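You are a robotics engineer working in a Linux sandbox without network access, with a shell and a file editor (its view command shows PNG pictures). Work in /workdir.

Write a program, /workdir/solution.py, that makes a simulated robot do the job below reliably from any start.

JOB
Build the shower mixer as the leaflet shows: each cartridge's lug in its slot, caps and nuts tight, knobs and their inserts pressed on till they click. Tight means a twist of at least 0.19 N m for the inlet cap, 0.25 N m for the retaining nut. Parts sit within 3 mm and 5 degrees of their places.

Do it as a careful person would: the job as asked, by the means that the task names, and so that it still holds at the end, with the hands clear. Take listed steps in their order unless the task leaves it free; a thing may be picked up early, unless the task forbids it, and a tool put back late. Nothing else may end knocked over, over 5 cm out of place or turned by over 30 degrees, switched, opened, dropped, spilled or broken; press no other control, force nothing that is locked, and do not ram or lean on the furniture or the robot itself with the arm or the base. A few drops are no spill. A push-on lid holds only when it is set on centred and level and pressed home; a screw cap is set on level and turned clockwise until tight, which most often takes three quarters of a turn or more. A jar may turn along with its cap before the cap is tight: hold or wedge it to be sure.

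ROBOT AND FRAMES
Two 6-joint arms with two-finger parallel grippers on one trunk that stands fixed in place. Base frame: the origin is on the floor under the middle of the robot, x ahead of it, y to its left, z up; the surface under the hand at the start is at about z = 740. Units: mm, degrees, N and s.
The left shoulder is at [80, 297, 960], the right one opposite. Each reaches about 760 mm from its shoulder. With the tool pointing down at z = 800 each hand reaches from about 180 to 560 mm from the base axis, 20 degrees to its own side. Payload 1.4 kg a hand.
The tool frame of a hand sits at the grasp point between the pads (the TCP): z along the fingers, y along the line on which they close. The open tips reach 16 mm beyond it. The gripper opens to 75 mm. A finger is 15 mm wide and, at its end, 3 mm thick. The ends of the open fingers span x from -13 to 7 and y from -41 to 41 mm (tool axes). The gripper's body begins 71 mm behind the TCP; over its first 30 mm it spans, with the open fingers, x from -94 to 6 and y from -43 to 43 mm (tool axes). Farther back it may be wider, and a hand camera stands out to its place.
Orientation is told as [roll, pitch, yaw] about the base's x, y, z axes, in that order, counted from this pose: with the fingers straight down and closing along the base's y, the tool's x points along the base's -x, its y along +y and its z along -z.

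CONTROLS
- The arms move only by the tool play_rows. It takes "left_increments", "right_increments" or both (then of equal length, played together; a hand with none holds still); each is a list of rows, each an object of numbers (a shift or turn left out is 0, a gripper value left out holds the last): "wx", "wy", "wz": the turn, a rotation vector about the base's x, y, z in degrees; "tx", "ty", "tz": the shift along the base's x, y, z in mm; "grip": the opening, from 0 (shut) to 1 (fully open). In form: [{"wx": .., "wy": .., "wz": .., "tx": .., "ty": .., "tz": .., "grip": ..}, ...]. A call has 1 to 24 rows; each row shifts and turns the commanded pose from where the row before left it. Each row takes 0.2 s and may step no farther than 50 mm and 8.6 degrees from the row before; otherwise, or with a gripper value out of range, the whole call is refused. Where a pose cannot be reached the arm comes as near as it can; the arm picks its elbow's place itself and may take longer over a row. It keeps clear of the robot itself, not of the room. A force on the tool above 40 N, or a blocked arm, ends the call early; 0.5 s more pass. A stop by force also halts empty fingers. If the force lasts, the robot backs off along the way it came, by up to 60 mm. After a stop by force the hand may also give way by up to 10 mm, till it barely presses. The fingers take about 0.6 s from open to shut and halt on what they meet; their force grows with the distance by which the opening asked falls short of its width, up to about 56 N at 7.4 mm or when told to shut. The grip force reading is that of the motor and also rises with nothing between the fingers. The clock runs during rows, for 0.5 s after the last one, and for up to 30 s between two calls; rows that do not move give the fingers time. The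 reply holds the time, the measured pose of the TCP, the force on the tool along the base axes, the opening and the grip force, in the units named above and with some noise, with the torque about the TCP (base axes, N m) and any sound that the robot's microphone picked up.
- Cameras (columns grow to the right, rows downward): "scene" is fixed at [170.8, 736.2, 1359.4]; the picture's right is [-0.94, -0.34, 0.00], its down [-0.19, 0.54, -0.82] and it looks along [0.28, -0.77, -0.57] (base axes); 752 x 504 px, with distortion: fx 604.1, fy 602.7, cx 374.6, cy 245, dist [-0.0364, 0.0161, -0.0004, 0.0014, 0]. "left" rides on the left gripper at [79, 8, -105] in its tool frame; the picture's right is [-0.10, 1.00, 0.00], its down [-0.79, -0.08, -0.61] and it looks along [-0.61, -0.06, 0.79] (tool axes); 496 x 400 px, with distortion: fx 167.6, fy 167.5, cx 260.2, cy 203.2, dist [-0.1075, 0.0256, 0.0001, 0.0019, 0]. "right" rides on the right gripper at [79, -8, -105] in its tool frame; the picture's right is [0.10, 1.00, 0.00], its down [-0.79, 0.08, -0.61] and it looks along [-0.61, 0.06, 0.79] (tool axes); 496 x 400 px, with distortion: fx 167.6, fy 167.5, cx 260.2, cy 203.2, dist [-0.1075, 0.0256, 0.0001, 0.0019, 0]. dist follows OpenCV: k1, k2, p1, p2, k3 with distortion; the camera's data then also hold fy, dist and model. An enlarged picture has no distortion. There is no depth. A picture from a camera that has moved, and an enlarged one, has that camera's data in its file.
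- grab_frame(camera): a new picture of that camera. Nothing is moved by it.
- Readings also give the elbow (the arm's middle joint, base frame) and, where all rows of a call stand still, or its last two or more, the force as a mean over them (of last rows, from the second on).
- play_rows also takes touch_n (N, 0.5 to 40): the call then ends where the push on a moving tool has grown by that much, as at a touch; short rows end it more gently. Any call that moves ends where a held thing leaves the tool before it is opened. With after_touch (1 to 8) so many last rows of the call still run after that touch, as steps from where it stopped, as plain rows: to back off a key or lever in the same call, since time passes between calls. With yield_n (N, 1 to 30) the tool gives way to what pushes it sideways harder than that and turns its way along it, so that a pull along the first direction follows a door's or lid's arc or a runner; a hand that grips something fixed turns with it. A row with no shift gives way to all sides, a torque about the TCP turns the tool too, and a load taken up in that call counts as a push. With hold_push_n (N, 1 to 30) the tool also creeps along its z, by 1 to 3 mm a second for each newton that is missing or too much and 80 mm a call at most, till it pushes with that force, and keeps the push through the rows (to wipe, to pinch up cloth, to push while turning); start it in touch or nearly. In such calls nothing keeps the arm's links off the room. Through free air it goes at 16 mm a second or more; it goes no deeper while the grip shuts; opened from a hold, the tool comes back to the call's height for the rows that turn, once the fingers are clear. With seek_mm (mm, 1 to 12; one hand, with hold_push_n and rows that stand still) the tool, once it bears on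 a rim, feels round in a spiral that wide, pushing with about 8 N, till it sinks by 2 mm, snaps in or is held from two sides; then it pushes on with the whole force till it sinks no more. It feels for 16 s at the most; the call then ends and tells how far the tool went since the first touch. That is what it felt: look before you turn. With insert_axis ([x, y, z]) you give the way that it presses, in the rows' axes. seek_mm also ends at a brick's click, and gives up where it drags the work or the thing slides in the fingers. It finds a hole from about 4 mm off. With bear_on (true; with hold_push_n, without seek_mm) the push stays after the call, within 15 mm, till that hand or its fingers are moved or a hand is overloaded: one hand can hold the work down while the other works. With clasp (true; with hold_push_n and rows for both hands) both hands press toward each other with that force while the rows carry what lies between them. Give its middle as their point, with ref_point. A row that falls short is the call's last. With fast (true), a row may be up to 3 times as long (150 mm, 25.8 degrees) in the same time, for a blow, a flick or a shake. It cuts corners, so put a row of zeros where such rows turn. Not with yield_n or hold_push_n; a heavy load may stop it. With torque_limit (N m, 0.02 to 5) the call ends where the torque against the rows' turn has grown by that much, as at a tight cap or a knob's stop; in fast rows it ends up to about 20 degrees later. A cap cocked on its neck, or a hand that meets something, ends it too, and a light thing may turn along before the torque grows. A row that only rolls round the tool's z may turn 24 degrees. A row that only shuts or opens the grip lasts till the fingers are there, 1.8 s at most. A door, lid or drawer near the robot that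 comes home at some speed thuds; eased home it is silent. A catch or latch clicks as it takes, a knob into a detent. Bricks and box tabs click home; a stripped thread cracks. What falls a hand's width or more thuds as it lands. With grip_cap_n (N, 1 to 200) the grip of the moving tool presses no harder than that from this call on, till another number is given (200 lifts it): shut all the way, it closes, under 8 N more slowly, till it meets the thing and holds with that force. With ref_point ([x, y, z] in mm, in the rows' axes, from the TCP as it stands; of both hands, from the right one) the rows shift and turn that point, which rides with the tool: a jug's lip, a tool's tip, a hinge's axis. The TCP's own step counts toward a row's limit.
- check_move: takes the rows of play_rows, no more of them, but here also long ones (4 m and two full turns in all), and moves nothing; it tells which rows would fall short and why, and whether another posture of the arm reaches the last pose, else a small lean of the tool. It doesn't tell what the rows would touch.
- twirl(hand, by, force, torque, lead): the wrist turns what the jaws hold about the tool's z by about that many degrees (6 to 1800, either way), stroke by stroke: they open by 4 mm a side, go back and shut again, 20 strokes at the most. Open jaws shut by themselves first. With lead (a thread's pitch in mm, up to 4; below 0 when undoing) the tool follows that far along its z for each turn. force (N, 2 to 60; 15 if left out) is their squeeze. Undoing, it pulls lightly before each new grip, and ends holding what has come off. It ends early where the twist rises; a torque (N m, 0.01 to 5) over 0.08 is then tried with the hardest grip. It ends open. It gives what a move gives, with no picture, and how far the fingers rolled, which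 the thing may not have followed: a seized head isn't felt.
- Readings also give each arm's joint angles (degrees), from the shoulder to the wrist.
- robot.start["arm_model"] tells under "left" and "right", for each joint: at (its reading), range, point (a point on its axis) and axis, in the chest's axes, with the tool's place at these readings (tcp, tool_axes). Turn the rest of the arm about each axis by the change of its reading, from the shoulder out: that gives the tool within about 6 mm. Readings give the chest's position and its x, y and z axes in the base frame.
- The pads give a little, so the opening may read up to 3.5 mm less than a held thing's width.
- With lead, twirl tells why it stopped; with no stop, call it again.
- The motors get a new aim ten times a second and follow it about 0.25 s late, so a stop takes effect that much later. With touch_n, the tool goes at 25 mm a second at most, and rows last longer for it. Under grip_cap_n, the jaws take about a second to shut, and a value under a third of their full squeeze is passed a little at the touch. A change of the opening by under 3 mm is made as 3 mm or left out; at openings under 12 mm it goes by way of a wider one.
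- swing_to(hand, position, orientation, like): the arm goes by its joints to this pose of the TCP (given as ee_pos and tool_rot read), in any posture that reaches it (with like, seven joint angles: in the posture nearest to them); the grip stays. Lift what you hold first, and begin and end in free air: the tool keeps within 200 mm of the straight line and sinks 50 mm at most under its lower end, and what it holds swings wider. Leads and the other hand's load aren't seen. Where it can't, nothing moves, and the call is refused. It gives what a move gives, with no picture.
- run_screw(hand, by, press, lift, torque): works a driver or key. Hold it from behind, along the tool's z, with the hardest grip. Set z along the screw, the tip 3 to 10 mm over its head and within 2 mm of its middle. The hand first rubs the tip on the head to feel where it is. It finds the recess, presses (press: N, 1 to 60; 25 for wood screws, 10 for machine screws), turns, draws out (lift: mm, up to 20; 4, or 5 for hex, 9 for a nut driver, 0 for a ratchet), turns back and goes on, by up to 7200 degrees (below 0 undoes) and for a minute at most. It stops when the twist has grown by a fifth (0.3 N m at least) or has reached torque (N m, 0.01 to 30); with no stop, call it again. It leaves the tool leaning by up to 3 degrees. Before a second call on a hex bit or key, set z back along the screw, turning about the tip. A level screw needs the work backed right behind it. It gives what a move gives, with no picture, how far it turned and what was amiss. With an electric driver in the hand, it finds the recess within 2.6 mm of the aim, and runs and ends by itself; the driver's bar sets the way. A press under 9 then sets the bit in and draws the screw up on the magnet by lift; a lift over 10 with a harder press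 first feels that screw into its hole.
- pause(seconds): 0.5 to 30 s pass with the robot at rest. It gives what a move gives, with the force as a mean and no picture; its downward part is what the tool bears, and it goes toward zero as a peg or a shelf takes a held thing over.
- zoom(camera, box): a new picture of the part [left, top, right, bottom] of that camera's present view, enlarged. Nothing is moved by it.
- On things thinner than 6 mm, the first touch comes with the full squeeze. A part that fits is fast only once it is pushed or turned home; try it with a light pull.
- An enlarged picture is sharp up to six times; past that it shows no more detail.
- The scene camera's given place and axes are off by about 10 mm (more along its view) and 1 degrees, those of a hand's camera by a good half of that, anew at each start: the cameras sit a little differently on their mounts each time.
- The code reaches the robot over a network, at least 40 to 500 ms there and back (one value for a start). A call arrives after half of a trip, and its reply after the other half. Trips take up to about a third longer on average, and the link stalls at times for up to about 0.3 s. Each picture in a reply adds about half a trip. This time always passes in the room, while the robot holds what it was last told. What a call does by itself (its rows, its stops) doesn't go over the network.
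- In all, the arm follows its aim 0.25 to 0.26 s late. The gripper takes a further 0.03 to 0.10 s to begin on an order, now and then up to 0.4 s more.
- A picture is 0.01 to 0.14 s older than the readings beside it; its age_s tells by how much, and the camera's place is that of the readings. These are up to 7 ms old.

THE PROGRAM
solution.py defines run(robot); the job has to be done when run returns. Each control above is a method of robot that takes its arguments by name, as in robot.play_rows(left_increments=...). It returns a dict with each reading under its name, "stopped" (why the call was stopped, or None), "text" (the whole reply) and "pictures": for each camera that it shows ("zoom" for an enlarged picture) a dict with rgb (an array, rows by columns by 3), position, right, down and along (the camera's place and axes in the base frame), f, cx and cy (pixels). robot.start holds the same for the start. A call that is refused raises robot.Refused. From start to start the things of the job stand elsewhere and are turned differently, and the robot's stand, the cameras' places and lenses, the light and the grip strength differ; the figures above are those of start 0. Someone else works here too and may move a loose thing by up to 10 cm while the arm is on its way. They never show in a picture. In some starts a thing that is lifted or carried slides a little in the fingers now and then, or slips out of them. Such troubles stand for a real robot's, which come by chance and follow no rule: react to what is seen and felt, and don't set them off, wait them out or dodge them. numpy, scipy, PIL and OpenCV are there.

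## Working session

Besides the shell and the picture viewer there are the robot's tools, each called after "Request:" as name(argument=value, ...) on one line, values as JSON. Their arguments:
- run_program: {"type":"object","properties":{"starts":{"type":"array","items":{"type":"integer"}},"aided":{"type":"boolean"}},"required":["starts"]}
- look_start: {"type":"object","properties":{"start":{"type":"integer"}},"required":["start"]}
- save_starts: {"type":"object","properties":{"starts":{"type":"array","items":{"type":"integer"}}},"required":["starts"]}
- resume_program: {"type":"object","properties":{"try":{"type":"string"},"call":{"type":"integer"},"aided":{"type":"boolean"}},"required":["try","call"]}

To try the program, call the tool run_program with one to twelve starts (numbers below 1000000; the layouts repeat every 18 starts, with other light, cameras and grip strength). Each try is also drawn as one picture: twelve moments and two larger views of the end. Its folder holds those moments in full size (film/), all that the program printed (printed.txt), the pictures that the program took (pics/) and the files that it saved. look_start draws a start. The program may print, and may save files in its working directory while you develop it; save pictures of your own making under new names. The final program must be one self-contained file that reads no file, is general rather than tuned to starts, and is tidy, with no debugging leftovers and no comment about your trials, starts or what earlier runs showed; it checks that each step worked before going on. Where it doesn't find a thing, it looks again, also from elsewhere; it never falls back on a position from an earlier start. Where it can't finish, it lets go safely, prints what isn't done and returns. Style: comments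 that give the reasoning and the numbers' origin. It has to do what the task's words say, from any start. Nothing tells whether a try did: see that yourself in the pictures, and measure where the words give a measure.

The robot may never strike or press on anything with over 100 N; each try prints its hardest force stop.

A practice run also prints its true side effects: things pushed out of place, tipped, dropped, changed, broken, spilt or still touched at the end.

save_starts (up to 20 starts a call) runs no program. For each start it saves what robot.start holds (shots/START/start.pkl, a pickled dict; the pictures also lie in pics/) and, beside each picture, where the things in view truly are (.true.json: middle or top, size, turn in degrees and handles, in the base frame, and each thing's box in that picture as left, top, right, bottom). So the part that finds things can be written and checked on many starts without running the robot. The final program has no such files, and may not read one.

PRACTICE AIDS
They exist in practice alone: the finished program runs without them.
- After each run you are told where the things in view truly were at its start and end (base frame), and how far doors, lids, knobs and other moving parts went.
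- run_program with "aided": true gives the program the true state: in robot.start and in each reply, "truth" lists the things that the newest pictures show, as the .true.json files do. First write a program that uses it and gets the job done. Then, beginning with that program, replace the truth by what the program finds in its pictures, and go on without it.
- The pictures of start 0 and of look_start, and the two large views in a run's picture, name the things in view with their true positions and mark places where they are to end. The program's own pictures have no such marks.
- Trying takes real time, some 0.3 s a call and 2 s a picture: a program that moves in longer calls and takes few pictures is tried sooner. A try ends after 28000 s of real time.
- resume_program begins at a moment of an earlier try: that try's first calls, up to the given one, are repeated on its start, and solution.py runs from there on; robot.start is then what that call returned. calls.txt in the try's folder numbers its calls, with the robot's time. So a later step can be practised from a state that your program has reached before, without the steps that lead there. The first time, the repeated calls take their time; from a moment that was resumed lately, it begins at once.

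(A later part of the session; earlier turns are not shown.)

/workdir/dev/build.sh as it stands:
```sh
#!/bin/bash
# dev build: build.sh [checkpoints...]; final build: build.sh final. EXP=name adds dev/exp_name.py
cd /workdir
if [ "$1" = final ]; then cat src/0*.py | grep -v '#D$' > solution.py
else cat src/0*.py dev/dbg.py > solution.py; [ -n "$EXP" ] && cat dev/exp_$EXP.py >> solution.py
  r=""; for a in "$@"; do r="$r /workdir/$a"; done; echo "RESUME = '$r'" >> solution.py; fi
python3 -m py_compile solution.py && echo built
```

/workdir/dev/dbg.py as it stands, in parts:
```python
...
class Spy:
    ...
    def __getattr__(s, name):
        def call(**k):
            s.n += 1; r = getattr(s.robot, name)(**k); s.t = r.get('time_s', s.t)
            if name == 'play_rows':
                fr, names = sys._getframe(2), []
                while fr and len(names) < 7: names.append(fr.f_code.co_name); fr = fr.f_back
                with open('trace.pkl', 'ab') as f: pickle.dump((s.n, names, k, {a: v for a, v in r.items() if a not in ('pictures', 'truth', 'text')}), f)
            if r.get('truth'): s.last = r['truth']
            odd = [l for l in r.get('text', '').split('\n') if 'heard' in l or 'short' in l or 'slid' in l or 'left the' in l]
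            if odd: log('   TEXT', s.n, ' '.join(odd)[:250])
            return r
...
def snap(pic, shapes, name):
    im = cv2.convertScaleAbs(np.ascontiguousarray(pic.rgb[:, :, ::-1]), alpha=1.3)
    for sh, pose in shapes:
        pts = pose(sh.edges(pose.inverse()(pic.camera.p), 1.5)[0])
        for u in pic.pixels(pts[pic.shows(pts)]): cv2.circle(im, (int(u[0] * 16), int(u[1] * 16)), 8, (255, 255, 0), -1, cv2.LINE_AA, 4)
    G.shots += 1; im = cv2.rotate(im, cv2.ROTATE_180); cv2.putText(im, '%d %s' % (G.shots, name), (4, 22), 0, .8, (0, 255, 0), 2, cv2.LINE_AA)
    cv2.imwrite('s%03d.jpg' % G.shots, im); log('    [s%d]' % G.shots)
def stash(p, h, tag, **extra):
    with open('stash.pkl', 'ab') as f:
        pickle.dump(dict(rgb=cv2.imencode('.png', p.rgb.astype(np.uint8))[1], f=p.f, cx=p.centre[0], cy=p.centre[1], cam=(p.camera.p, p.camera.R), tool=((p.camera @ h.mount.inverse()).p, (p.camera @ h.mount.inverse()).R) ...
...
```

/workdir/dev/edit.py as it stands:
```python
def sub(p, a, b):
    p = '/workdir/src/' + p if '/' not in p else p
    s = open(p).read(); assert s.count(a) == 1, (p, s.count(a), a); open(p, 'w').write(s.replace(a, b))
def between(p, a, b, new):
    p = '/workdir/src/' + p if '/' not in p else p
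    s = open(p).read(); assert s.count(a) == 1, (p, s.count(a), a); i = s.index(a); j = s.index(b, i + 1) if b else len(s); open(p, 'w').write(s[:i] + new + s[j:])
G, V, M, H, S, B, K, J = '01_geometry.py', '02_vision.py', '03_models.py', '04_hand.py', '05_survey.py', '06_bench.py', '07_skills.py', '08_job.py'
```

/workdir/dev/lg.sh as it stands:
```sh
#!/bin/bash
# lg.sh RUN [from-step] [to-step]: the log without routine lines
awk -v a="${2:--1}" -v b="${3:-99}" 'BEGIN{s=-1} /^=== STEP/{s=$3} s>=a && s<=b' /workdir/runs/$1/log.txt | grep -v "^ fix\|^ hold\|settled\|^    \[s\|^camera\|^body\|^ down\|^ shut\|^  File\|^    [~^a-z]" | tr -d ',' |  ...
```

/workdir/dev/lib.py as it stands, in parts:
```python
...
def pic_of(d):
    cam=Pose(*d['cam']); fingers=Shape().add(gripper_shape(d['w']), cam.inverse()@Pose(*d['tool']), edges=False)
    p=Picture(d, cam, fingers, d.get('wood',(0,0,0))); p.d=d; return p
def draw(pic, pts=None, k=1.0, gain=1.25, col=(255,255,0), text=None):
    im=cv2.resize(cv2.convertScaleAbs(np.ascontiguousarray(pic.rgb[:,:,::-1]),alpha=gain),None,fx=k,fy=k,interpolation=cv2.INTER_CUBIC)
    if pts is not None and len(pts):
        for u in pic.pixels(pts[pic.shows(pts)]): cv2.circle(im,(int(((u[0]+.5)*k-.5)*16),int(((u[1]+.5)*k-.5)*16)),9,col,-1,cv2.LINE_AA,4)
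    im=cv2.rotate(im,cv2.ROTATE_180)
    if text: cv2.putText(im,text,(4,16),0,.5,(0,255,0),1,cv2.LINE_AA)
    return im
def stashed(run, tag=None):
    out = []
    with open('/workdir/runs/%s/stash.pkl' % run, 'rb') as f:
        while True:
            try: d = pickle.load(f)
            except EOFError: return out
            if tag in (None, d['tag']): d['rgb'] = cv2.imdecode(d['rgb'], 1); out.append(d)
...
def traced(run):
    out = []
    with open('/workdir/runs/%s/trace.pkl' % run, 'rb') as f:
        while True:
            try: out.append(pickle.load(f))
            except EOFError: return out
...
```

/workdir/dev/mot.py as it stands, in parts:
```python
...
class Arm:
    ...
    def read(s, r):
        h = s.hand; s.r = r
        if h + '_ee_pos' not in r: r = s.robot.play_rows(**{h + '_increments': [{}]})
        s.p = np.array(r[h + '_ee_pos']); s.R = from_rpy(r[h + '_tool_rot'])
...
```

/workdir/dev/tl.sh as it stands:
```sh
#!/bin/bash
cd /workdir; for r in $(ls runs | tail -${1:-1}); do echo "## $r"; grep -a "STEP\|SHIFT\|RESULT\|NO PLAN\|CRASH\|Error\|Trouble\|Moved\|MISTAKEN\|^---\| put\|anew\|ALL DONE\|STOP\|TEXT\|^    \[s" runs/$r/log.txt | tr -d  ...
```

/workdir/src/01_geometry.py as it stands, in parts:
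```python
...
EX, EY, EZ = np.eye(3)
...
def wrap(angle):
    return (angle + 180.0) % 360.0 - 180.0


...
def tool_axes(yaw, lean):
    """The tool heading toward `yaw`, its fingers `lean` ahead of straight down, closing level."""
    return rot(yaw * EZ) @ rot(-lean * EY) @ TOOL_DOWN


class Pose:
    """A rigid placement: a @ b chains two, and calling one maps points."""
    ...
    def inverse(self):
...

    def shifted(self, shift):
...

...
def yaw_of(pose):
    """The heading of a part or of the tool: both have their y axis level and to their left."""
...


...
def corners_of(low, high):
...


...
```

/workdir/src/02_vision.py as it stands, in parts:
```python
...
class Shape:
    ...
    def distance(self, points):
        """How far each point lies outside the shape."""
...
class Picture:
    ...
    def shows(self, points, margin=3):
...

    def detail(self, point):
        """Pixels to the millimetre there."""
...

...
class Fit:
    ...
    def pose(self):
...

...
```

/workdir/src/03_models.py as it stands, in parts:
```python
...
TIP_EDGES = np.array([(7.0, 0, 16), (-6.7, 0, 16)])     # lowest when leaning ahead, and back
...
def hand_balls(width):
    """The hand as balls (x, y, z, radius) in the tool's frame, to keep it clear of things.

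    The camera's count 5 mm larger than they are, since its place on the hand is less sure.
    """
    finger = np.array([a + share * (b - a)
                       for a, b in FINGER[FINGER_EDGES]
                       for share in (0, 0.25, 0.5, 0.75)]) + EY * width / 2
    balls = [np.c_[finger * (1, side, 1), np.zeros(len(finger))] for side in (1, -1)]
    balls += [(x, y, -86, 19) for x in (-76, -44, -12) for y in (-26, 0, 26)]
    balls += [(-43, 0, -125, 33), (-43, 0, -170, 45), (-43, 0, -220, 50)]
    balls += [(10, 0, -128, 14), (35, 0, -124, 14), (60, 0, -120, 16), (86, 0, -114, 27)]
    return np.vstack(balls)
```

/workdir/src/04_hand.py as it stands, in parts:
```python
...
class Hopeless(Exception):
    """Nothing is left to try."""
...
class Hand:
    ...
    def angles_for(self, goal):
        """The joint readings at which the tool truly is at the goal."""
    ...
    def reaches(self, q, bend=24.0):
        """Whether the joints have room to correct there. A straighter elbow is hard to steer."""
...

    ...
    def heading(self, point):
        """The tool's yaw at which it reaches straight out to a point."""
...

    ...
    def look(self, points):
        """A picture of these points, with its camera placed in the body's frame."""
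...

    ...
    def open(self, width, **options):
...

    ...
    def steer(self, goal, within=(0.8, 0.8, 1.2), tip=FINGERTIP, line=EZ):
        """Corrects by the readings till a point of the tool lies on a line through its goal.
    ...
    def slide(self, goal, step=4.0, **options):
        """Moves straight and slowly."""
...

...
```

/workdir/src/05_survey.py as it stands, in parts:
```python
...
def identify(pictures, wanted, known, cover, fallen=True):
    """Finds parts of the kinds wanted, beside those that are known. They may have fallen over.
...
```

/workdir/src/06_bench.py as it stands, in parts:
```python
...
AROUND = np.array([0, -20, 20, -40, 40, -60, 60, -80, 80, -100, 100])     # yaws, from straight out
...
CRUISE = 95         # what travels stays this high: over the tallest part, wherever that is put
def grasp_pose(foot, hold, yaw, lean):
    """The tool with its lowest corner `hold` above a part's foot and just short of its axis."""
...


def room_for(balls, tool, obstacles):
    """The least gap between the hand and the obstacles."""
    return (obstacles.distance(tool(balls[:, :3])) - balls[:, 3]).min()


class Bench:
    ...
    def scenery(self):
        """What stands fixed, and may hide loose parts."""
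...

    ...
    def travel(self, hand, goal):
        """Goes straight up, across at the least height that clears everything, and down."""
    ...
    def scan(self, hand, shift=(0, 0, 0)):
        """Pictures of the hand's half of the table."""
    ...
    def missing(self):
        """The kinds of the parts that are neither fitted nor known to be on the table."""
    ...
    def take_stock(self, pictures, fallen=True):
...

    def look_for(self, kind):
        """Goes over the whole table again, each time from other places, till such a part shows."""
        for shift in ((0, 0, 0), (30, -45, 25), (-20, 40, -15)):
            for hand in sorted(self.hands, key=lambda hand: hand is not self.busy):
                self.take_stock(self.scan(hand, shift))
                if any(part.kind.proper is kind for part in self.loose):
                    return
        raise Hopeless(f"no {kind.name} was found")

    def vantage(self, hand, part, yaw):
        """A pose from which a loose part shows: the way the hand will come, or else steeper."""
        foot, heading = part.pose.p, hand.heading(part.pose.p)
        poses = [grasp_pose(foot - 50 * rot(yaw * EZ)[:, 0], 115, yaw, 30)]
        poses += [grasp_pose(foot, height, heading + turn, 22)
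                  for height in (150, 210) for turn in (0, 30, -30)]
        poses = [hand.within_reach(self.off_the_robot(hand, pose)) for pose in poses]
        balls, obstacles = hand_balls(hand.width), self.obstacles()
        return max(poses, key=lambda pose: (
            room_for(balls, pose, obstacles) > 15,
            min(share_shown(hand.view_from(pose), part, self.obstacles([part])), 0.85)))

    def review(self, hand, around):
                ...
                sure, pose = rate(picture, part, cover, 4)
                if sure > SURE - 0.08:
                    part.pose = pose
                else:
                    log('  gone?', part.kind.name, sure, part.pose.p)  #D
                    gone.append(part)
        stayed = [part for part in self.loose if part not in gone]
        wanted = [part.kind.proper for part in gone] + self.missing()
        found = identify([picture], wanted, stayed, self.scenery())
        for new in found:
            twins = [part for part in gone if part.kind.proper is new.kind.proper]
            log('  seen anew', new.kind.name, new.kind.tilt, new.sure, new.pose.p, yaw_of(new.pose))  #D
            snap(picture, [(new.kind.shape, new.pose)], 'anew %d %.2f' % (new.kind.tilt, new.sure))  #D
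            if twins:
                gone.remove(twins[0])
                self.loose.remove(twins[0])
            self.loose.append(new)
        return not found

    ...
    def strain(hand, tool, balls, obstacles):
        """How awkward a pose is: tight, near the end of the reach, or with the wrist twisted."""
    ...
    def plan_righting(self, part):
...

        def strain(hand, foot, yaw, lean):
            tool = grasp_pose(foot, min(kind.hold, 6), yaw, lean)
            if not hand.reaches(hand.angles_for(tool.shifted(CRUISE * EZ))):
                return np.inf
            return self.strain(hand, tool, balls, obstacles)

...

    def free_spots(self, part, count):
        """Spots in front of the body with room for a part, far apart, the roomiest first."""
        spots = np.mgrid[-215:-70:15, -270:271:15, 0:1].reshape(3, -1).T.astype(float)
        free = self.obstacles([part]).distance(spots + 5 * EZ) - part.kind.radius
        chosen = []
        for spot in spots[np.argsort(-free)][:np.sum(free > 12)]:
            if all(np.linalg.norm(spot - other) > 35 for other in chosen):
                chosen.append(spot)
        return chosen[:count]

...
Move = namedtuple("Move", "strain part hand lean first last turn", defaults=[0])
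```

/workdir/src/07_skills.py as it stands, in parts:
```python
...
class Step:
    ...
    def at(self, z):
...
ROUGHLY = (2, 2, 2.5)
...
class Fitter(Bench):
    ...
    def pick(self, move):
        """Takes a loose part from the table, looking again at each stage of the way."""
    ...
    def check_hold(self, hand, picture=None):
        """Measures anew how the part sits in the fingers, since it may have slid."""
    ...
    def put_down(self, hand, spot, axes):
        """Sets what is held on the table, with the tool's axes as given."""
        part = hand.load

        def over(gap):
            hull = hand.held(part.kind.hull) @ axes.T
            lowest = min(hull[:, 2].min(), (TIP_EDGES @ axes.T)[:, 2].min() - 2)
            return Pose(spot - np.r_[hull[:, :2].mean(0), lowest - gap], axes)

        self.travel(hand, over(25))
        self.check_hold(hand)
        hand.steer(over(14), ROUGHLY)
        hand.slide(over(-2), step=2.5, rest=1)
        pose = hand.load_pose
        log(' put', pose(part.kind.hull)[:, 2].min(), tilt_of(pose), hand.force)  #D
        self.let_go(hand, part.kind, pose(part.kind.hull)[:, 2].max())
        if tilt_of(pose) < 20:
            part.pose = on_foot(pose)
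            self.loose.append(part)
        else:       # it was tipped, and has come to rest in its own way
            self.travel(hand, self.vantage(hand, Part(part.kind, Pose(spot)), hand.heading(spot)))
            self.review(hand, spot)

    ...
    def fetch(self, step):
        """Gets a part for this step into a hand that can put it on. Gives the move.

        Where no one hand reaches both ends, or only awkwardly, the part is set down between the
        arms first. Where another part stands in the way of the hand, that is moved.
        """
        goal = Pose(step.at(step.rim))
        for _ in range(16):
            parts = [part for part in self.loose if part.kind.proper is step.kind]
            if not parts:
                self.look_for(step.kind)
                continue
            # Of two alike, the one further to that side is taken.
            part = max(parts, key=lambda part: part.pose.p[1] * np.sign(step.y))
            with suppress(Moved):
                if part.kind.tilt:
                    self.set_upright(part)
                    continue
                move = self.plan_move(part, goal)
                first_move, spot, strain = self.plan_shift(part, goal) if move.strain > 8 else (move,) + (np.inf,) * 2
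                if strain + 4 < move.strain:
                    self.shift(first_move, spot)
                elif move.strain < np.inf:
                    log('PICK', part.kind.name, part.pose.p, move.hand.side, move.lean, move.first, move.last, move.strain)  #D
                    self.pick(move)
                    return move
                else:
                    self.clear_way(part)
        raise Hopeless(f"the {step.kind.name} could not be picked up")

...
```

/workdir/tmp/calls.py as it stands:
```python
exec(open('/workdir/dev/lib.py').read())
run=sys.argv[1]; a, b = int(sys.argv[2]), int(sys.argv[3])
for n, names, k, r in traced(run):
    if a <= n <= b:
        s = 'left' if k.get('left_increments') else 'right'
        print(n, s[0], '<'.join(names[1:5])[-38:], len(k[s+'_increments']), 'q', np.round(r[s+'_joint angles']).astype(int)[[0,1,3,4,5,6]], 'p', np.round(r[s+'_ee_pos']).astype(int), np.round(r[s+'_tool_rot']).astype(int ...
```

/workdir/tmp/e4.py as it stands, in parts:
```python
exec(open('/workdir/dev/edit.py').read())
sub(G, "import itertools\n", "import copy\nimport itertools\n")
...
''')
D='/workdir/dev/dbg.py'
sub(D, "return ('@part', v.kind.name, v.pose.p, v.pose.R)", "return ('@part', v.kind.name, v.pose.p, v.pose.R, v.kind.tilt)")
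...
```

```bash
cd /workdir && cat > tmp/e.py <<'EOF'
exec(open('/workdir/dev/edit.py').read())
sub(M, '''    balls += [(10, 0, -128, 14),''', '''    balls += [(-93, -42, -167, 35), (-108, 0, -167, 35), (-93, 42, -167, 35)]   # the wrist's motor
    balls += [(10, 0, -128, 14),''')
sub('/workdir/dev/dbg.py', "or 'left the' in l]", "or 'left the' in l or 'leant' in l]")
sub(B, '''def room_for(balls''', '''def resting_pose(hull, spot, axes):
    """The tool's pose at which what it holds (`hull`, in the tool's frame) rests on a spot."""
    hull = hull @ axes.T
    lowest = min(hull[:, 2].min(), (TIP_EDGES @ axes.T)[:, 2].min() - 2)
    return Pose(spot - np.r_[hull[:, :2].mean(0), lowest], axes)


def room_for(balls''')
between(K, "        def over(gap):", "        pose = hand.load_pose\n", '''        def over(gap):
            return resting_pose(hand.held(part.kind.hull), spot + gap * EZ, axes)

        self.travel(hand, over(25))
        self.check_hold(hand)
        hand.steer(over(14), ROUGHLY)
        hand.slide(over(-2), step=2.5, rest=1)
''')
between(B, "        def strain(hand, foot, yaw, lean):", "    def free_spots(", '''        def strain(hand, tool, balls=balls):
            if not hand.reaches(hand.angles_for(tool.shifted(CRUISE * EZ))):
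                return np.inf
            return self.strain(hand, tool, balls, obstacles)

        # Each way to take it: the hand's yaw, and the lean at which the part can then be tipped.
        picks = []
        for hand in self.hands:
            if kind.round:
                ways = itertools.product(hand.heading(part.pose.p) + AROUND, (back, ahead))
            else:
                ways = (yaw_of(part.pose), back), (wrap(yaw_of(part.pose) + 180), ahead)
            for (yaw, tipping), lean in itertools.product(ways, (None, 30, 15, 0)):
                lean = tipping if lean is None else lean
                tool = grasp_pose(part.pose.p, kind.hold, yaw, lean)
                picks.append((strain(hand, tool) + 25 * (lean != tipping), hand, tool, lean, tipping))
        spots = self.free_spots(part, 15)
        best = (Move(np.inf, part, None, 0, 0, 0), None)
        for here, hand, tool, lean, tipping in sorted(picks, key=lambda pick: pick[0])[:5]:
            end = back + ahead - lean if lean == tipping else lean
            hull = (tool.inverse() @ part.pose)(kind.hull)
            laden = np.vstack([balls, np.c_[hull, np.full(len(hull), 6)]])
            for spot, aside in itertools.product(spots, AROUND):
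                if here >= best[0].strain - 3:
                    break
                last = hand.heading(spot) + aside
                total = here + strain(hand, resting_pose(hull, spot, tool_axes(last, end)), laden)
                if total < best[0].strain and (lean != tipping or kind.round):
                    # It has to be taken again from there, to be tipped (further).
                    total += min(strain(hand, grasp_pose(spot, 3, last, tipping)),
                                 25 if lean == tipping else np.inf)
                if total < best[0].strain:
                    best = (Move(total, part, hand, lean, yaw_of(tool), last, end - lean), spot)
        return best

''')
sub(B, "distance(spots + 5 * EZ) - part.kind.radius\n        chosen", "distance(spots + 5 * EZ) - part.kind.proper.radius\n        chosen")
sub(B, '''        found = identify([picture], wanted, stayed, self.scenery())
''', '''        closer = [hand.look(around + corners_of((x - 55, y - 55, 0), (x + 55, y + 55, 25)))
                  for x, y in ((0, 0), (-55, -60), (-55, 60), (45, -60), (45, 60)) if wanted]
        found = identify([picture] + closer, wanted, stayed, self.scenery())
        for view in closer: stash(view, hand, 'closer')  #D
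''')
sub(B, "snap(picture, [(new.kind.shape, new.pose)], 'anew", "snap(max([picture] + closer, key=lambda v: v.detail(new.pose.p) * v.shows(new.pose.p[None], 30)[0]), [(new.kind.shape, new.pose)], 'anew")
between(B, "    def look_for(self, kind):", "    def vantage(", '''    def look_for(self, kind):
        """Goes over the whole table again, each time from other places, till a lost part shows."""
        for shift in ((0, 0, 0), (30, -45, 25), (-20, 40, -15)):
            for hand in sorted(self.hands, key=lambda hand: hand is not self.busy):
                self.take_stock(self.scan(hand, shift))
                if kind not in self.missing():
                    return
        if not any(part.kind.proper is kind for part in self.loose):
            raise Hopeless(f"no {kind.name} was found")

''')
sub(K, '''        goal = Pose(step.at(step.rim))
        for _ in range(16):
            parts = [part for part in self.loose if part.kind.proper is step.kind]
            if not parts:
                self.look_for(step.kind)
                continue
''', '''        goal = Pose(step.at(step.rim))
        for _ in range(16):
            if step.kind in self.missing():     # even with a twin at hand: it may be in the way
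                self.look_for(step.kind)
            parts = [part for part in self.loose if part.kind.proper is step.kind]
''')
EOF
python3 tmp/e.py && EXP=tumble dev/build.sh $(for s in 7 9 16 17 13 15; do echo runs/055_start$s/ck0.pkl; done)
```

```text
built
```

Request:
resume_program(try="055_start16", call=49, aided=true)

```text
start 16: the program ran to its end; ended at 492 s after 268 calls; force stops 0; side effects: none; picture: runs/062_start16/film.png
truly, at the start (base frame, mm): check valve middle [393.0, 182.0, 748.0], turned 8.0 degrees; inlet filter middle [344.0, 166.0, 747.0], turned -113.0 degrees; check valve middle [395.0, 289.0, 748.0], turned 101.0 degrees; inlet filter middle [333.0, -318.0, 747.0], turned -33.0 degrees; thermostatic cartridge middle [296.0, 220.0, 780.0], turned -81.0 degrees; trim sleeve middle [576.0, 182.0, 761.0], turned -72.0 degrees; diverter cartridge middle [584.0, 3.0, 774.0], turned -146.0 degrees; trim sleeve middle [388.0, -156.0, 761.0], turned -86.0 degrees; temperature stop ring middle [437.0, 183.0, 745.0], turned 91.0 degrees; face plate middle [384.0, 7.0, 744.0], turned 87.0 degrees; inlet cap middle [369.0, 228.0, 750.0], turned -104.0 degrees; inlet cap middle [307.0, -33.0, 750.0], turned 54.0 degrees; retaining nut middle [294.0, 58.0, 746.0], turned -108.0 degrees; temperature knob middle [456.0, 243.0, 756.0], turned -94.0 degrees; knob insert middle [556.0, 243.0, 748.0], turned 20.0 degrees; retaining nut middle [315.0, -151.0, 746.0], turned -70.0 degrees
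truly, at the end (base frame, mm): check valve middle [393.0, 182.0, 748.0], turned 8.0 degrees; inlet filter middle [411.0, -183.0, 747.0], turned -129.0 degrees; check valve middle [395.0, 289.0, 748.0], turned 101.0 degrees; thermostatic cartridge middle [296.0, 220.0, 780.0], turned -81.0 degrees; trim sleeve middle [576.0, 182.0, 761.0], turned -72.0 degrees; diverter cartridge middle [584.0, 3.0, 774.0], turned -146.0 degrees; trim sleeve middle [316.0, -239.0, 761.0], turned 47.0 degrees; temperature stop ring middle [312.0, 156.0, 745.0], turned 123.0 degrees; face plate middle [384.0, 7.0, 744.0], turned 87.0 degrees; inlet cap middle [369.0, 228.0, 750.0], turned -104.0 degrees; inlet cap middle [307.0, -33.0, 750.0], turned 54.0 degrees; retaining nut middle [294.0, 58.0, 746.0], turned -108.0 degrees; temperature knob middle [456.0, 243.0, 756.0], turned -94.0 degrees; knob insert middle [556.0, 243.0, 748.0], turned 20.0 degrees; retaining nut middle [315.0, -151.0, 746.0], turned -70.0 degrees; flow knob middle [552.0, -299.0, 753.0], turned 76.0 degrees
```

Request:
resume_program(try="055_start17", call=50, aided=true)

```text
start 17: the program ran to its end; ended at 232 s after 102 calls; force stops 0; side effects: none; picture: runs/063_start17/film.png
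truly, at the start (base frame, mm): check valve middle [474.0, 164.0, 748.0], turned -84.0 degrees; inlet filter middle [314.0, 127.0, 747.0], turned 173.0 degrees; check valve middle [417.0, 227.0, 748.0], turned -139.0 degrees; inlet filter middle [408.0, -297.0, 747.0], turned -84.0 degrees; thermostatic cartridge middle [366.0, 223.0, 780.0], turned 69.0 degrees; trim sleeve middle [515.0, 231.0, 761.0], turned 0.0 degrees; diverter cartridge middle [598.0, -46.0, 774.0], turned 169.0 degrees; trim sleeve middle [461.0, -255.0, 761.0], turned -98.0 degrees; temperature stop ring middle [417.0, 161.0, 745.0], turned -69.0 degrees; face plate middle [403.0, -11.0, 744.0], turned -83.0 degrees; inlet cap middle [324.0, -244.0, 750.0], turned 161.0 degrees; inlet cap middle [313.0, -25.0, 750.0], turned 107.0 degrees; retaining nut middle [642.0, 251.0, 746.0], turned -115.0 degrees; temperature knob middle [305.0, 176.0, 756.0], turned 90.0 degrees; knob insert middle [329.0, 84.0, 748.0], turned -4.0 degrees; retaining nut middle [626.0, -283.0, 746.0], turned -107.0 degrees
truly, at the end (base frame, mm): check valve middle [474.0, 164.0, 748.0], turned -84.0 degrees; inlet filter middle [314.0, 127.0, 747.0], turned 173.0 degrees; check valve middle [405.0, 235.0, 748.0], turned -141.0 degrees; inlet filter middle [408.0, -297.0, 747.0], turned -84.0 degrees; thermostatic cartridge middle [325.0, 258.0, 752.0], turned 43.0 degrees; trim sleeve middle [515.0, 231.0, 761.0], turned 0.0 degrees; diverter cartridge middle [598.0, -46.0, 774.0], turned 169.0 degrees; trim sleeve middle [461.0, -255.0, 761.0], turned -98.0 degrees; temperature stop ring middle [417.0, 161.0, 745.0], turned -69.0 degrees; face plate middle [403.0, -11.0, 744.0], turned -83.0 degrees;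 inlet cap middle [324.0, -244.0, 750.0], turned 161.0 degrees; inlet cap middle [313.0, -25.0, 750.0], turned 107.0 degrees; retaining nut middle [642.0, 251.0, 746.0], turned -115.0 degrees; temperature knob middle [298.0, 164.0, 761.0], turned -167.0 degrees; knob insert middle [329.0, 84.0, 748.0], turned -4.0 degrees; retaining nut middle [626.0, -283.0, 746.0], turned -107.0 degrees
```

Request:
resume_program(try="055_start15", call=50, aided=true)

```text
start 15: the program ran to its end; ended at 365 s after 194 calls; force stops 0; side effects: none; picture: runs/064_start15/film.png
truly, at the start (base frame, mm): check valve middle [489.0, 306.0, 748.0], turned -24.0 degrees; inlet filter middle [335.0, 277.0, 747.0], turned 165.0 degrees; check valve middle [296.0, -86.0, 748.0], turned 166.0 degrees; inlet filter middle [374.0, 357.0, 747.0], turned 119.0 degrees; thermostatic cartridge middle [432.0, 267.0, 780.0], turned 172.0 degrees; trim sleeve middle [327.0, 221.0, 761.0], turned -108.0 degrees; diverter cartridge middle [548.0, -114.0, 774.0], turned -116.0 degrees; trim sleeve middle [498.0, -196.0, 761.0], turned -41.0 degrees; temperature stop ring middle [596.0, 140.0, 745.0], turned 92.0 degrees; face plate middle [411.0, 33.0, 744.0], turned 97.0 degrees; inlet cap middle [418.0, 210.0, 750.0], turned 153.0 degrees; inlet cap middle [306.0, -8.0, 750.0], turned 67.0 degrees; retaining nut middle [558.0, 275.0, 746.0], turned 110.0 degrees; temperature knob middle [594.0, 356.0, 756.0], turned 67.0 degrees; knob insert middle [464.0, 382.0, 748.0], turned -20.0 degrees; retaining nut middle [304.0, -146.0, 746.0], turned -119.0 degrees
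truly, at the end (base frame, mm): check valve middle [489.0, 306.0, 748.0], turned -24.0 degrees; inlet filter middle [335.0, 277.0, 747.0], turned 165.0 degrees; check valve middle [306.0, 76.0, 748.0], turned 169.0 degrees; inlet filter middle [379.0, 356.0, 747.0], turned 122.0 degrees; thermostatic cartridge middle [432.0, 267.0, 780.0], turned 172.0 degrees; trim sleeve middle [327.0, 221.0, 761.0], turned -108.0 degrees; diverter cartridge middle [548.0, -114.0, 774.0], turned -116.0 degrees; trim sleeve middle [498.0, -196.0, 761.0], turned -41.0 degrees; temperature stop ring middle [596.0, 140.0, 745.0], turned 92.0 degrees; face plate middle [411.0, 33.0, 744.0], turned 97.0 degrees; inlet cap middle [418.0, 210.0, 750.0], turned 153.0 degrees; inlet cap middle [306.0, -8.0, 750.0], turned 67.0 degrees; retaining nut middle [558.0, 275.0, 746.0], turned 110.0 degrees; temperature knob middle [594.0, 356.0, 756.0], turned 67.0 degrees; knob insert middle [464.0, 382.0, 748.0], turned -20.0 degrees; retaining nut middle [304.0, -146.0, 746.0], turned -119.0 degrees
```

```bash
cd /workdir; dev/tl.sh 3
```

```text
## 062_start16

=== STEP 0 trim sleeve call 49
SHIFT trim sleeve 180 [-133.43 -148.23 0.0] right 44.0 -80.0 23.99 52.26 3.08 [-215.0 -240.0 0.0][s1][s2]
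 put -2.59 78.72 [-1.3 -0.9 -0.3]
  seen anew trim sleeve 90 0.62 [-202.25 -248.22 0.0] 50.92[s3]
RESULT trim sleeve (90 [-202.0 -248.0 0.0] 51) TRUE ([-188.0 -239.0 25.0] -39.0 90)
--- flipping
SHIFT trim sleeve 90 [-202.25 -248.22 0.0] right 44.0 -80.0 50.92 -61.16 5.21 [-125.0 -180.0 0.0][s4][s5]
 put -1.6 80.15 [0.9 -0.3 0.0]
  seen anew trim sleeve 180 0.65 [-114.04 -174.63 0.0] -0.0[s6]
RESULT trim sleeve (180 [-114.0 -175.0 0.0] 0) TRUE ([-113.0 -171.0 38.0] -150.0 170)
--- righting
SHIFT trim sleeve 180 [-114.04 -174.63 0.0] right 44.0 -80.0 19.34 52.84 2.94 [-215.0 -240.0 0.0][s7][s8]
 put -1.02 79.92 [-1.5 -0.6 -0.4]
  seen anew trim sleeve 90 0.67 [-201.91 -228.93 0.0] -127.98[s9]
RESULT trim sleeve (90 [-202.0 -229.0 0.0] -128) TRUE ([-197.0 -230.0 26.0] 142.0 90)
--- righting
SHIFT trim sleeve 90 [-201.91 -228.93 0.0] right 44.0 -80.0 52.02 33.01 2.27 [-215.0 -240.0 0.0][s10][s11]
 put -0.55 79.9 [0.0 -1.0 -0.5]
  seen anew trim sleeve 0 0.7 [-204.74 -233.78 0.0] 0.0[s12]
RESULT trim sleeve (0 [-205.0 -234.0 0.0] 0) TRUE ([-196.0 -231.0 22.0] 47.0 0)
=== STEP 0 inlet filter call 174
SHIFT inlet filter 180 [-177.78 176.21 0.0] right 44.0 -80.0 39.24 64.64 6.1 [-155.0 -270.0 0.0][s13][s14][s15]
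 put -2.11 75.28 [-0.6 0.1 0.4]
  seen anew inlet filter 90 0.56 [-140.23 -261.03 0.0] 63.47[s16]
RESULT inlet filter (90 [-140.0 -261.0 0.0] 63) TRUE ([-131.0 -258.0 9.0] -25.0 90)
--- righting
SHIFT inlet filter 90 [-140.23 -261.03 0.0] right -36.0 80.0 63.47 18.28 1.92 [-125.0 -180.0 0.0][s17][s18]
 put 2.02 81.08 [-0.8 0.1 2.2]
  seen anew inlet filter 0 0.65 [-112.05 -172.19 0.0] 0.0[s19]
RESULT inlet filter (0 [-112.0 -172.0 0.0] 0) TRUE ([-107.0 -171.0 8.0] -128.0 0)
=== STEP 0 temperature stop ring call 242
SHIFT temperature stop ring 180 [-83.86 194.53 0.0] right 44.0 -80.0 32.53 63.68 6.79 [-155.0 -270.0 0.0][s20][s21]
 put 0.8 79.3 [0.1 0.9 2.0]
  seen anew temperature stop ring 90 0.7 [-146.17 -261.04 0.0] 63.03[s22]
RESULT temperature stop ring (90 [-146.0 -261.0 0.0] 63) TRUE ([-138.0 -261.0 13.0] 154.0 90)
--- righting
SHIFT temperature stop ring 90 [-146.17 -261.04 0.0] right -36.0 80.0 63.03 62.19 1.41 [-215.0 165.0 0.0]
  seen anew temperature stop ring 90 0.71 [-147.6 -261.09 0.0] 63.14[s23]
SHIFT temperature stop ring 90 [-147.6 -261.09 0.0] right -36.0 80.0 63.14 62.17 1.28 [-215.0 165.0 0.0]
  seen anew temperature stop ring 90 0.73 [-147.85 -261.15 0.0] 62.09[s24]
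SHIFT temperature stop ring 90 [-147.85 -261.15 0.0] right -36.0 80.0 62.09 62.17 1.3 [-215.0 165.0 0.0][s25][s26]
 put 1.91 81.41 [-1.1 -1.6 1.7]
  seen anew temperature stop ring 0 0.71 [-210.81 172.46 0.0] -0.0[s27]
RESULT temperature stop ring (0 [-211.0 172.0 0.0] 0) TRUE ([-212.0 163.0 7.0] 123.0 0)
ALL DONE 317

## 063_start17

=== STEP 0 temperature knob call 50
SHIFT temperature knob 180 [-216.14 185.31 -0.0] left 44.0 -80.0 -44.0 -82.09 7.42 [-215.0 195.0 0.0][s1][s2]
 put 0.7 78.78 [-0.5 0.6 2.2]
  seen anew temperature knob 90 0.52 [-112.9 348.06 0.0] -71.69[s3]
RESULT temperature knob (90 [-113.0 348.0 0.0] -72) TRUE ([-216.0 181.0 22.0] 8.0 90)
--- flipping
SHIFT temperature knob 90 [-112.9 348.06 0.0] left -36.0 80.0 108.31 -54.52 4.15 [-125.0 -180.0 0.0]
  seen anew temperature knob 90 0.39 [-53.22 345.22 0.0] -11.3[s4]
NO PLAN temperature knob 90 [-53.22 345.22 0.0] -11.3
=== STEP 0 thermostatic cartridge call 92
SHIFT thermostatic cartridge 180 [-165.66 238.1 -0.0] left 44.0 -80.0 -13.17 -48.84 3.32 [-215.0 270.0 0.0][s5][s6]
 put -2.92 78.48 [-0.4 -0.8 -0.1]
  seen anew thermostatic cartridge 90 0.69 [-210.74 286.09 0.0] -47.66[s7]
RESULT thermostatic cartridge (90 [-211.0 286.0 0.0] -48) TRUE ([-211.0 274.0 13.0] 42.0 90)
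--- righting
SHIFT thermostatic cartridge 90 [-210.74 286.09 0.0] left -36.0 80.0 -47.66 -49.03 5.95 [-215.0 270.0 0.0][s8][s9]
CRASH ^^^^^^^^^^^^
    raise Trouble(f"something is in the way of the {self.side} hand")
<run_path>.Trouble: something is in the way of the left hand
ALL DONE 152

## 064_start15

=== STEP 0 blue knob insert call 50
SHIFT blue knob insert 180 [-234.69 48.91 0.0] left 44.0 -80.0 -54.22 71.46 6.23 [-215.0 255.0 0.0][s1][s2]
 put 1.78 80.67 [-0.6 0.3 1.8]
  seen anew blue knob insert 0 0.59 [-223.21 241.78 0.0] 0.0[s3]
RESULT blue knob insert (0 [-223.0 242.0 0.0] 0) TRUE ([-60.0 298.0 12.0] -20.0 0)
=== STEP 0 check valve call 87
SHIFT check valve 180 [-226.01 -175.06 0.0] left 44.0 -80.0 -58.24 -108.32 9.95 [-215.0 75.0 0.0][s4][s5]
 put 1.27 79.98 [-0.4 0.4 2.3]
  seen anew check valve 90 0.6 [-211.8 68.39 0.0] -113.24[s6]
RESULT check valve (90 [-212.0 68.0 0.0] -113) TRUE ([-211.0 74.0 10.0] 161.0 90)
--- flipping
SHIFT check valve 90 [-211.8 68.39 0.0] left 44.0 -80.0 -113.24 -87.96 8.94 [-215.0 75.0 0.0][s7][s8][s9]
 put 4.07 87.22 [-0.6 -0.5 1.2]
  seen anew check valve 180 0.76 [-207.72 68.4 0.0] 0.0[s10]
RESULT check valve (180 [-208.0 68.0 0.0] 0) TRUE ([-208.0 74.0 9.0] -130.0 180)
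--- righting
SHIFT check valve 180 [-207.72 68.4 0.0] left -36.0 80.0 -88.98 83.11 11.91 [-185.0 225.0 0.0][s11][s12]
 put -1.65 81.51 [-0.3 -1.0 2.3]
  seen anew check valve 90 0.64 [-187.14 215.96 0.0] 86.04[s13]
RESULT check valve (90 [-187.0 216.0 0.0] 86) TRUE ([-187.0 217.0 11.0] -7.0 90)
--- righting
SHIFT check valve 90 [-187.14 215.96 0.0] left -36.0 80.0 86.04 -42.19 3.61 [-215.0 -15.0 0.0][s14][s15]
 put 1.98 81.52 [-1.2 0.8 2.7]
  seen anew check valve 0 0.78 [-213.84 -16.76 0.0] 0.0[s16]
RESULT check valve (0 [-214.0 -17.0 0.0] 0) TRUE ([-213.0 -11.0 10.0] 169.0 0)
ALL DONE 244
```

```bash
cd /workdir && cat > tmp/t71.py <<'EOF'
exec(open('/workdir/dev/lib.py').read())
D = stashed('063_start17', 'closer')
ims = [draw(pic_of(D[0]), text='closer0'), draw(pic_of(D[2]), text='closer2')] + [cv2.imread('runs/%s/s%03d.jpg' % a) for a in (('063_start17', 3), ('063_start17', 8), ('063_start17', 9), ('064_start15', 3), ('062_start16', 6), ('062_start16', 7), ('057_start9', 5))]
ims = [cv2.resize(i, (400, 320)) for i in ims]
cv2.imwrite('tmp/m.png', np.vstack([np.hstack(ims[i:i+3]) for i in (0, 3, 6)]))
EOF
python3 tmp/t71.py; python3 tmp/calls.py 063_start17 140 152; W=170 dev/lg.sh 063_start17 | tail -12
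```

```text
140 l play<play_angles<inch<steer 2 q [ 21  55  93  67 108 -25] p [322 271 771] [ -1  38 -52] w 42 F [0 0 5] 
141 l play<play_angles<inch<steer 3 q [ 21  54  94  66 107 -25] p [319 271 770] [ -1  38 -52] w 42 F [0 0 1] 
142 l play<play_angles<inch<steer 3 q [ 21  55  93  66 107 -25] p [322 269 769] [ -1  38 -52] w 42 F [-1 -1  3] 
143 l play<play_angles<inch<steer 2 q [ 22  55  93  66 107 -25] p [322 268 769] [ -1  38 -52] w 42 F [-1 -1  5] 
144 l play<play_angles<inch<steer 2 q [ 22  56  92  67 107 -24] p [322 269 769] [ -1  39 -51] w 42 F [-1  0  9] 
145 l play<play_angles<inch<steer 3 q [ 21  55  94  65 107 -24] p [322 270 767] [  0  38 -51] w 42 F [ 2 -1  7] 
146 l play<play_angles<inch<steer 2 q [ 21  55  94  65 107 -25] p [321 270 767] [  0  38 -52] w 42 F [ 0 -1 11] 
147 l play<play_angles<inch<steer 2 q [ 22  55  94  65 108 -24] p [321 270 767] [  0  38 -52] w 42 F [ 1 -1 11] 
148 l play<play_angles<inch<steer 2 q [ 22  55  94  66 108 -24] p [321 270 767] [  0  38 -52] w 42 F [ 0 -2 13] 
149 l play<play_angles<inch<steer 2 q [ 22  55  94  66 108 -25] p [320 270 768] [  0  38 -52] w 42 F [-1 -2 15] 
150 l play<play_angles<inch<steer 2 q [ 21  55  94  65 107 -25] p [320 271 767] [ -2  38 -52] w 42 F [ 2 -3 17] 
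151 l open<recover<dev_run<run 1 q [ 21  55  94  66 106 -26] p [316 268 768] [ -4  38 -53] w 58 F [ 0 -4 18] 
152 l play<play_angles<follow<slide 7 q [ 20  50  97  69 102 -28] p [301 268 792] [ -9  37 -55] w 58 F [ 1  0 -1] 
  seen anew thermostatic cartridge 90 0.69 [-210.74 286.09 0.0] -47.66
RESULT thermostatic cartridge (90 [-211.0 286.0 0.0] -48) TRUE ([-211.0 274.0 13.0] 42.0 90)
--- righting
SHIFT thermostatic cartridge 90 [-210.74 286.09 0.0] left -36.0 80.0 -47.66 -49.03 5.95 [-215.0 270.0 0.0]
 see thermostatic cartridge 0.63 [-9.61 2.19 -3.1 -0.12 0.25 -0.07]
 see thermostatic cartridge 0.64 [0.04 -0.15 -0.58 0.2 0.24 -0.34]
   steered 5 [-0.8 -1.36 -1.93] 0.7
CRASH ^^^^^^^^^^^^
         ~~~~~~~~~^^^^^^^^^^^^
<run_path>.Trouble: something is in the way of the left hand

ALL DONE 152
```

View /workdir/tmp/m.png

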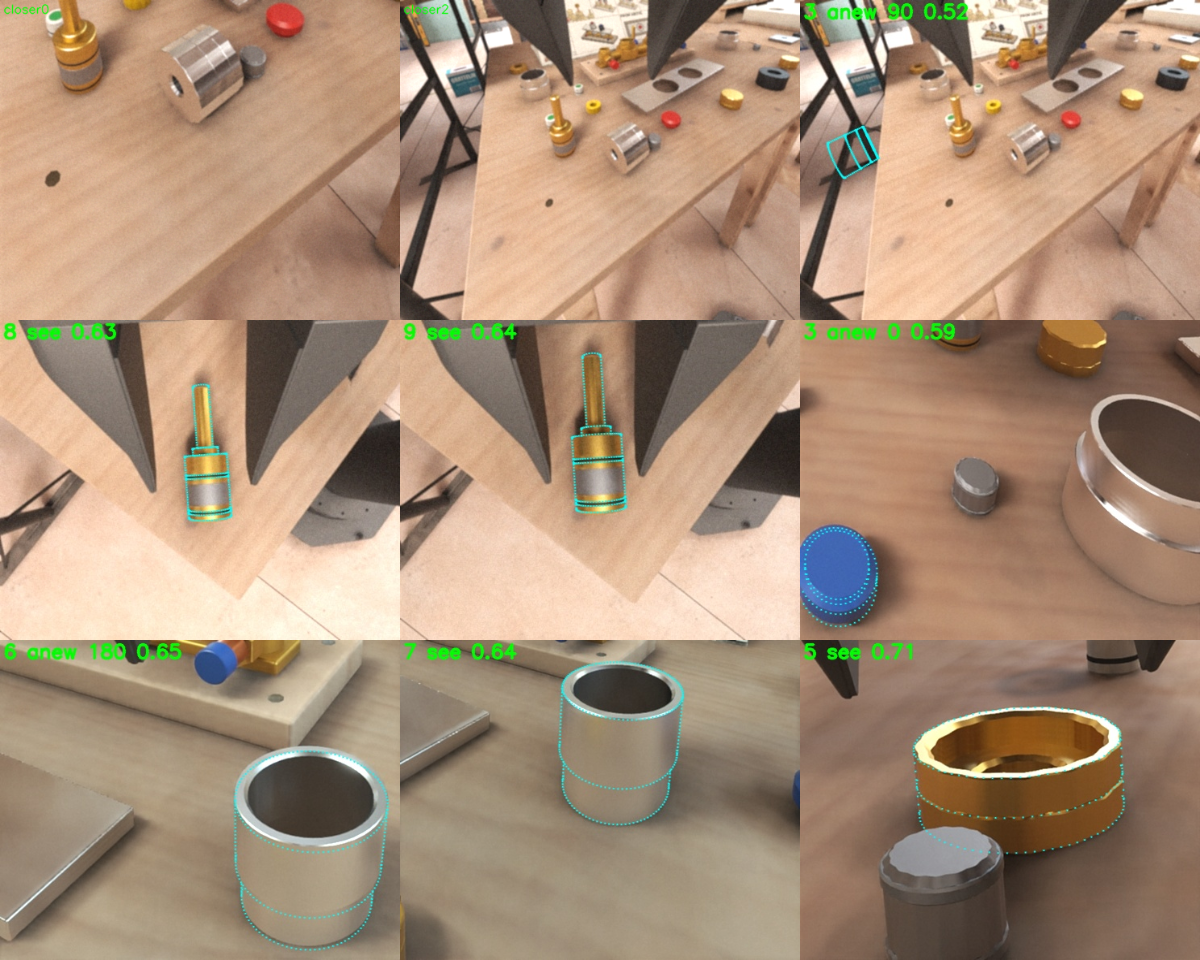

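```bash
cd /workdir && cat > tmp/t72.py <<'EOF'
exec(open('/workdir/dev/lib.py').read())
import os
for run in sorted(os.listdir('runs')):
    if run[:3] >= '040' and run[:3] <= '055' and os.path.exists('runs/%s/trace.pkl' % run):
        for n, names, k, r in traced(run):
            if r['stopped'] and 'left the tool' in r['stopped']:
                s = 'left' if k.get('left_increments') else 'right'
                print(run, n, '<'.join(names[3:7]), np.round(r[s + '_ee_pos']), r['stopped'][:22], len(k[s + '_increments']))
EOF
python3 tmp/t72.py; for f in $(grep -a -l "left the tool" runs/05[45]*/log.txt); do echo $f; grep -a -A14 "STOP.*left the tool" $f | grep -a "TROUBLE\|^found\|PICK\|SHIFT" | cut -c1-170 | head -4; done
```

```text
047_start2 189 go<travel<set_on<dev_run [391. -96. 861.] stopped in row 6 (righ 24
054_start2 217 go<travel<set_on<bring [ 608. -229.  839.] stopped in row 3 (righ 11
054_start2 681 follow<swing<seat_cartridge<finish [574.  81. 860.] stopped in row 8 (left 24
054_start2 1488 follow<slide<rise<pick [359.   2. 795.] stopped in row 5 (righ 5
054_start2 1640 go<travel<set_on<bring [448. 297. 859.] stopped in row 9 (left 24
054_start2 2345 go<travel<put_down<shift [460.  17. 829.] stopped in row 24 (rig 24
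055_start13 891 follow<swing<tighten<finish [569.  71. 833.] stopped in row 3 (left 24
055_start14 66 go<travel<set_on<bring [420.  33. 876.] stopped in row 11 (lef 21
runs/054_start2/log.txt
TROUBLE the right arm was stopped on its way T [570, 134, 41.0]/45.0/0 [613, -227, 37.0]/-51.0/0
found [('inlet filter', 0.6, [-7.0, -270.0])] missing []
PICK inlet filter [-6.82, -269.64, 0.0] right 30 0.89 20.35 0.95
TROUBLE the thermostatic cartridge is not between the fingers T [570, 78, 33.0]/154.0/1
runs/055_start13/log.txt
found [('retaining nut', 0.74, [-181.0, 273.0])] missing []
runs/055_start14/log.txt
TROUBLE the left arm was stopped on its way T [374, 84, 0.0]/122.0/160
PICK check valve [-197.39, 22.24, -0.0] left 30 -55.77 -36.15 0.59
```

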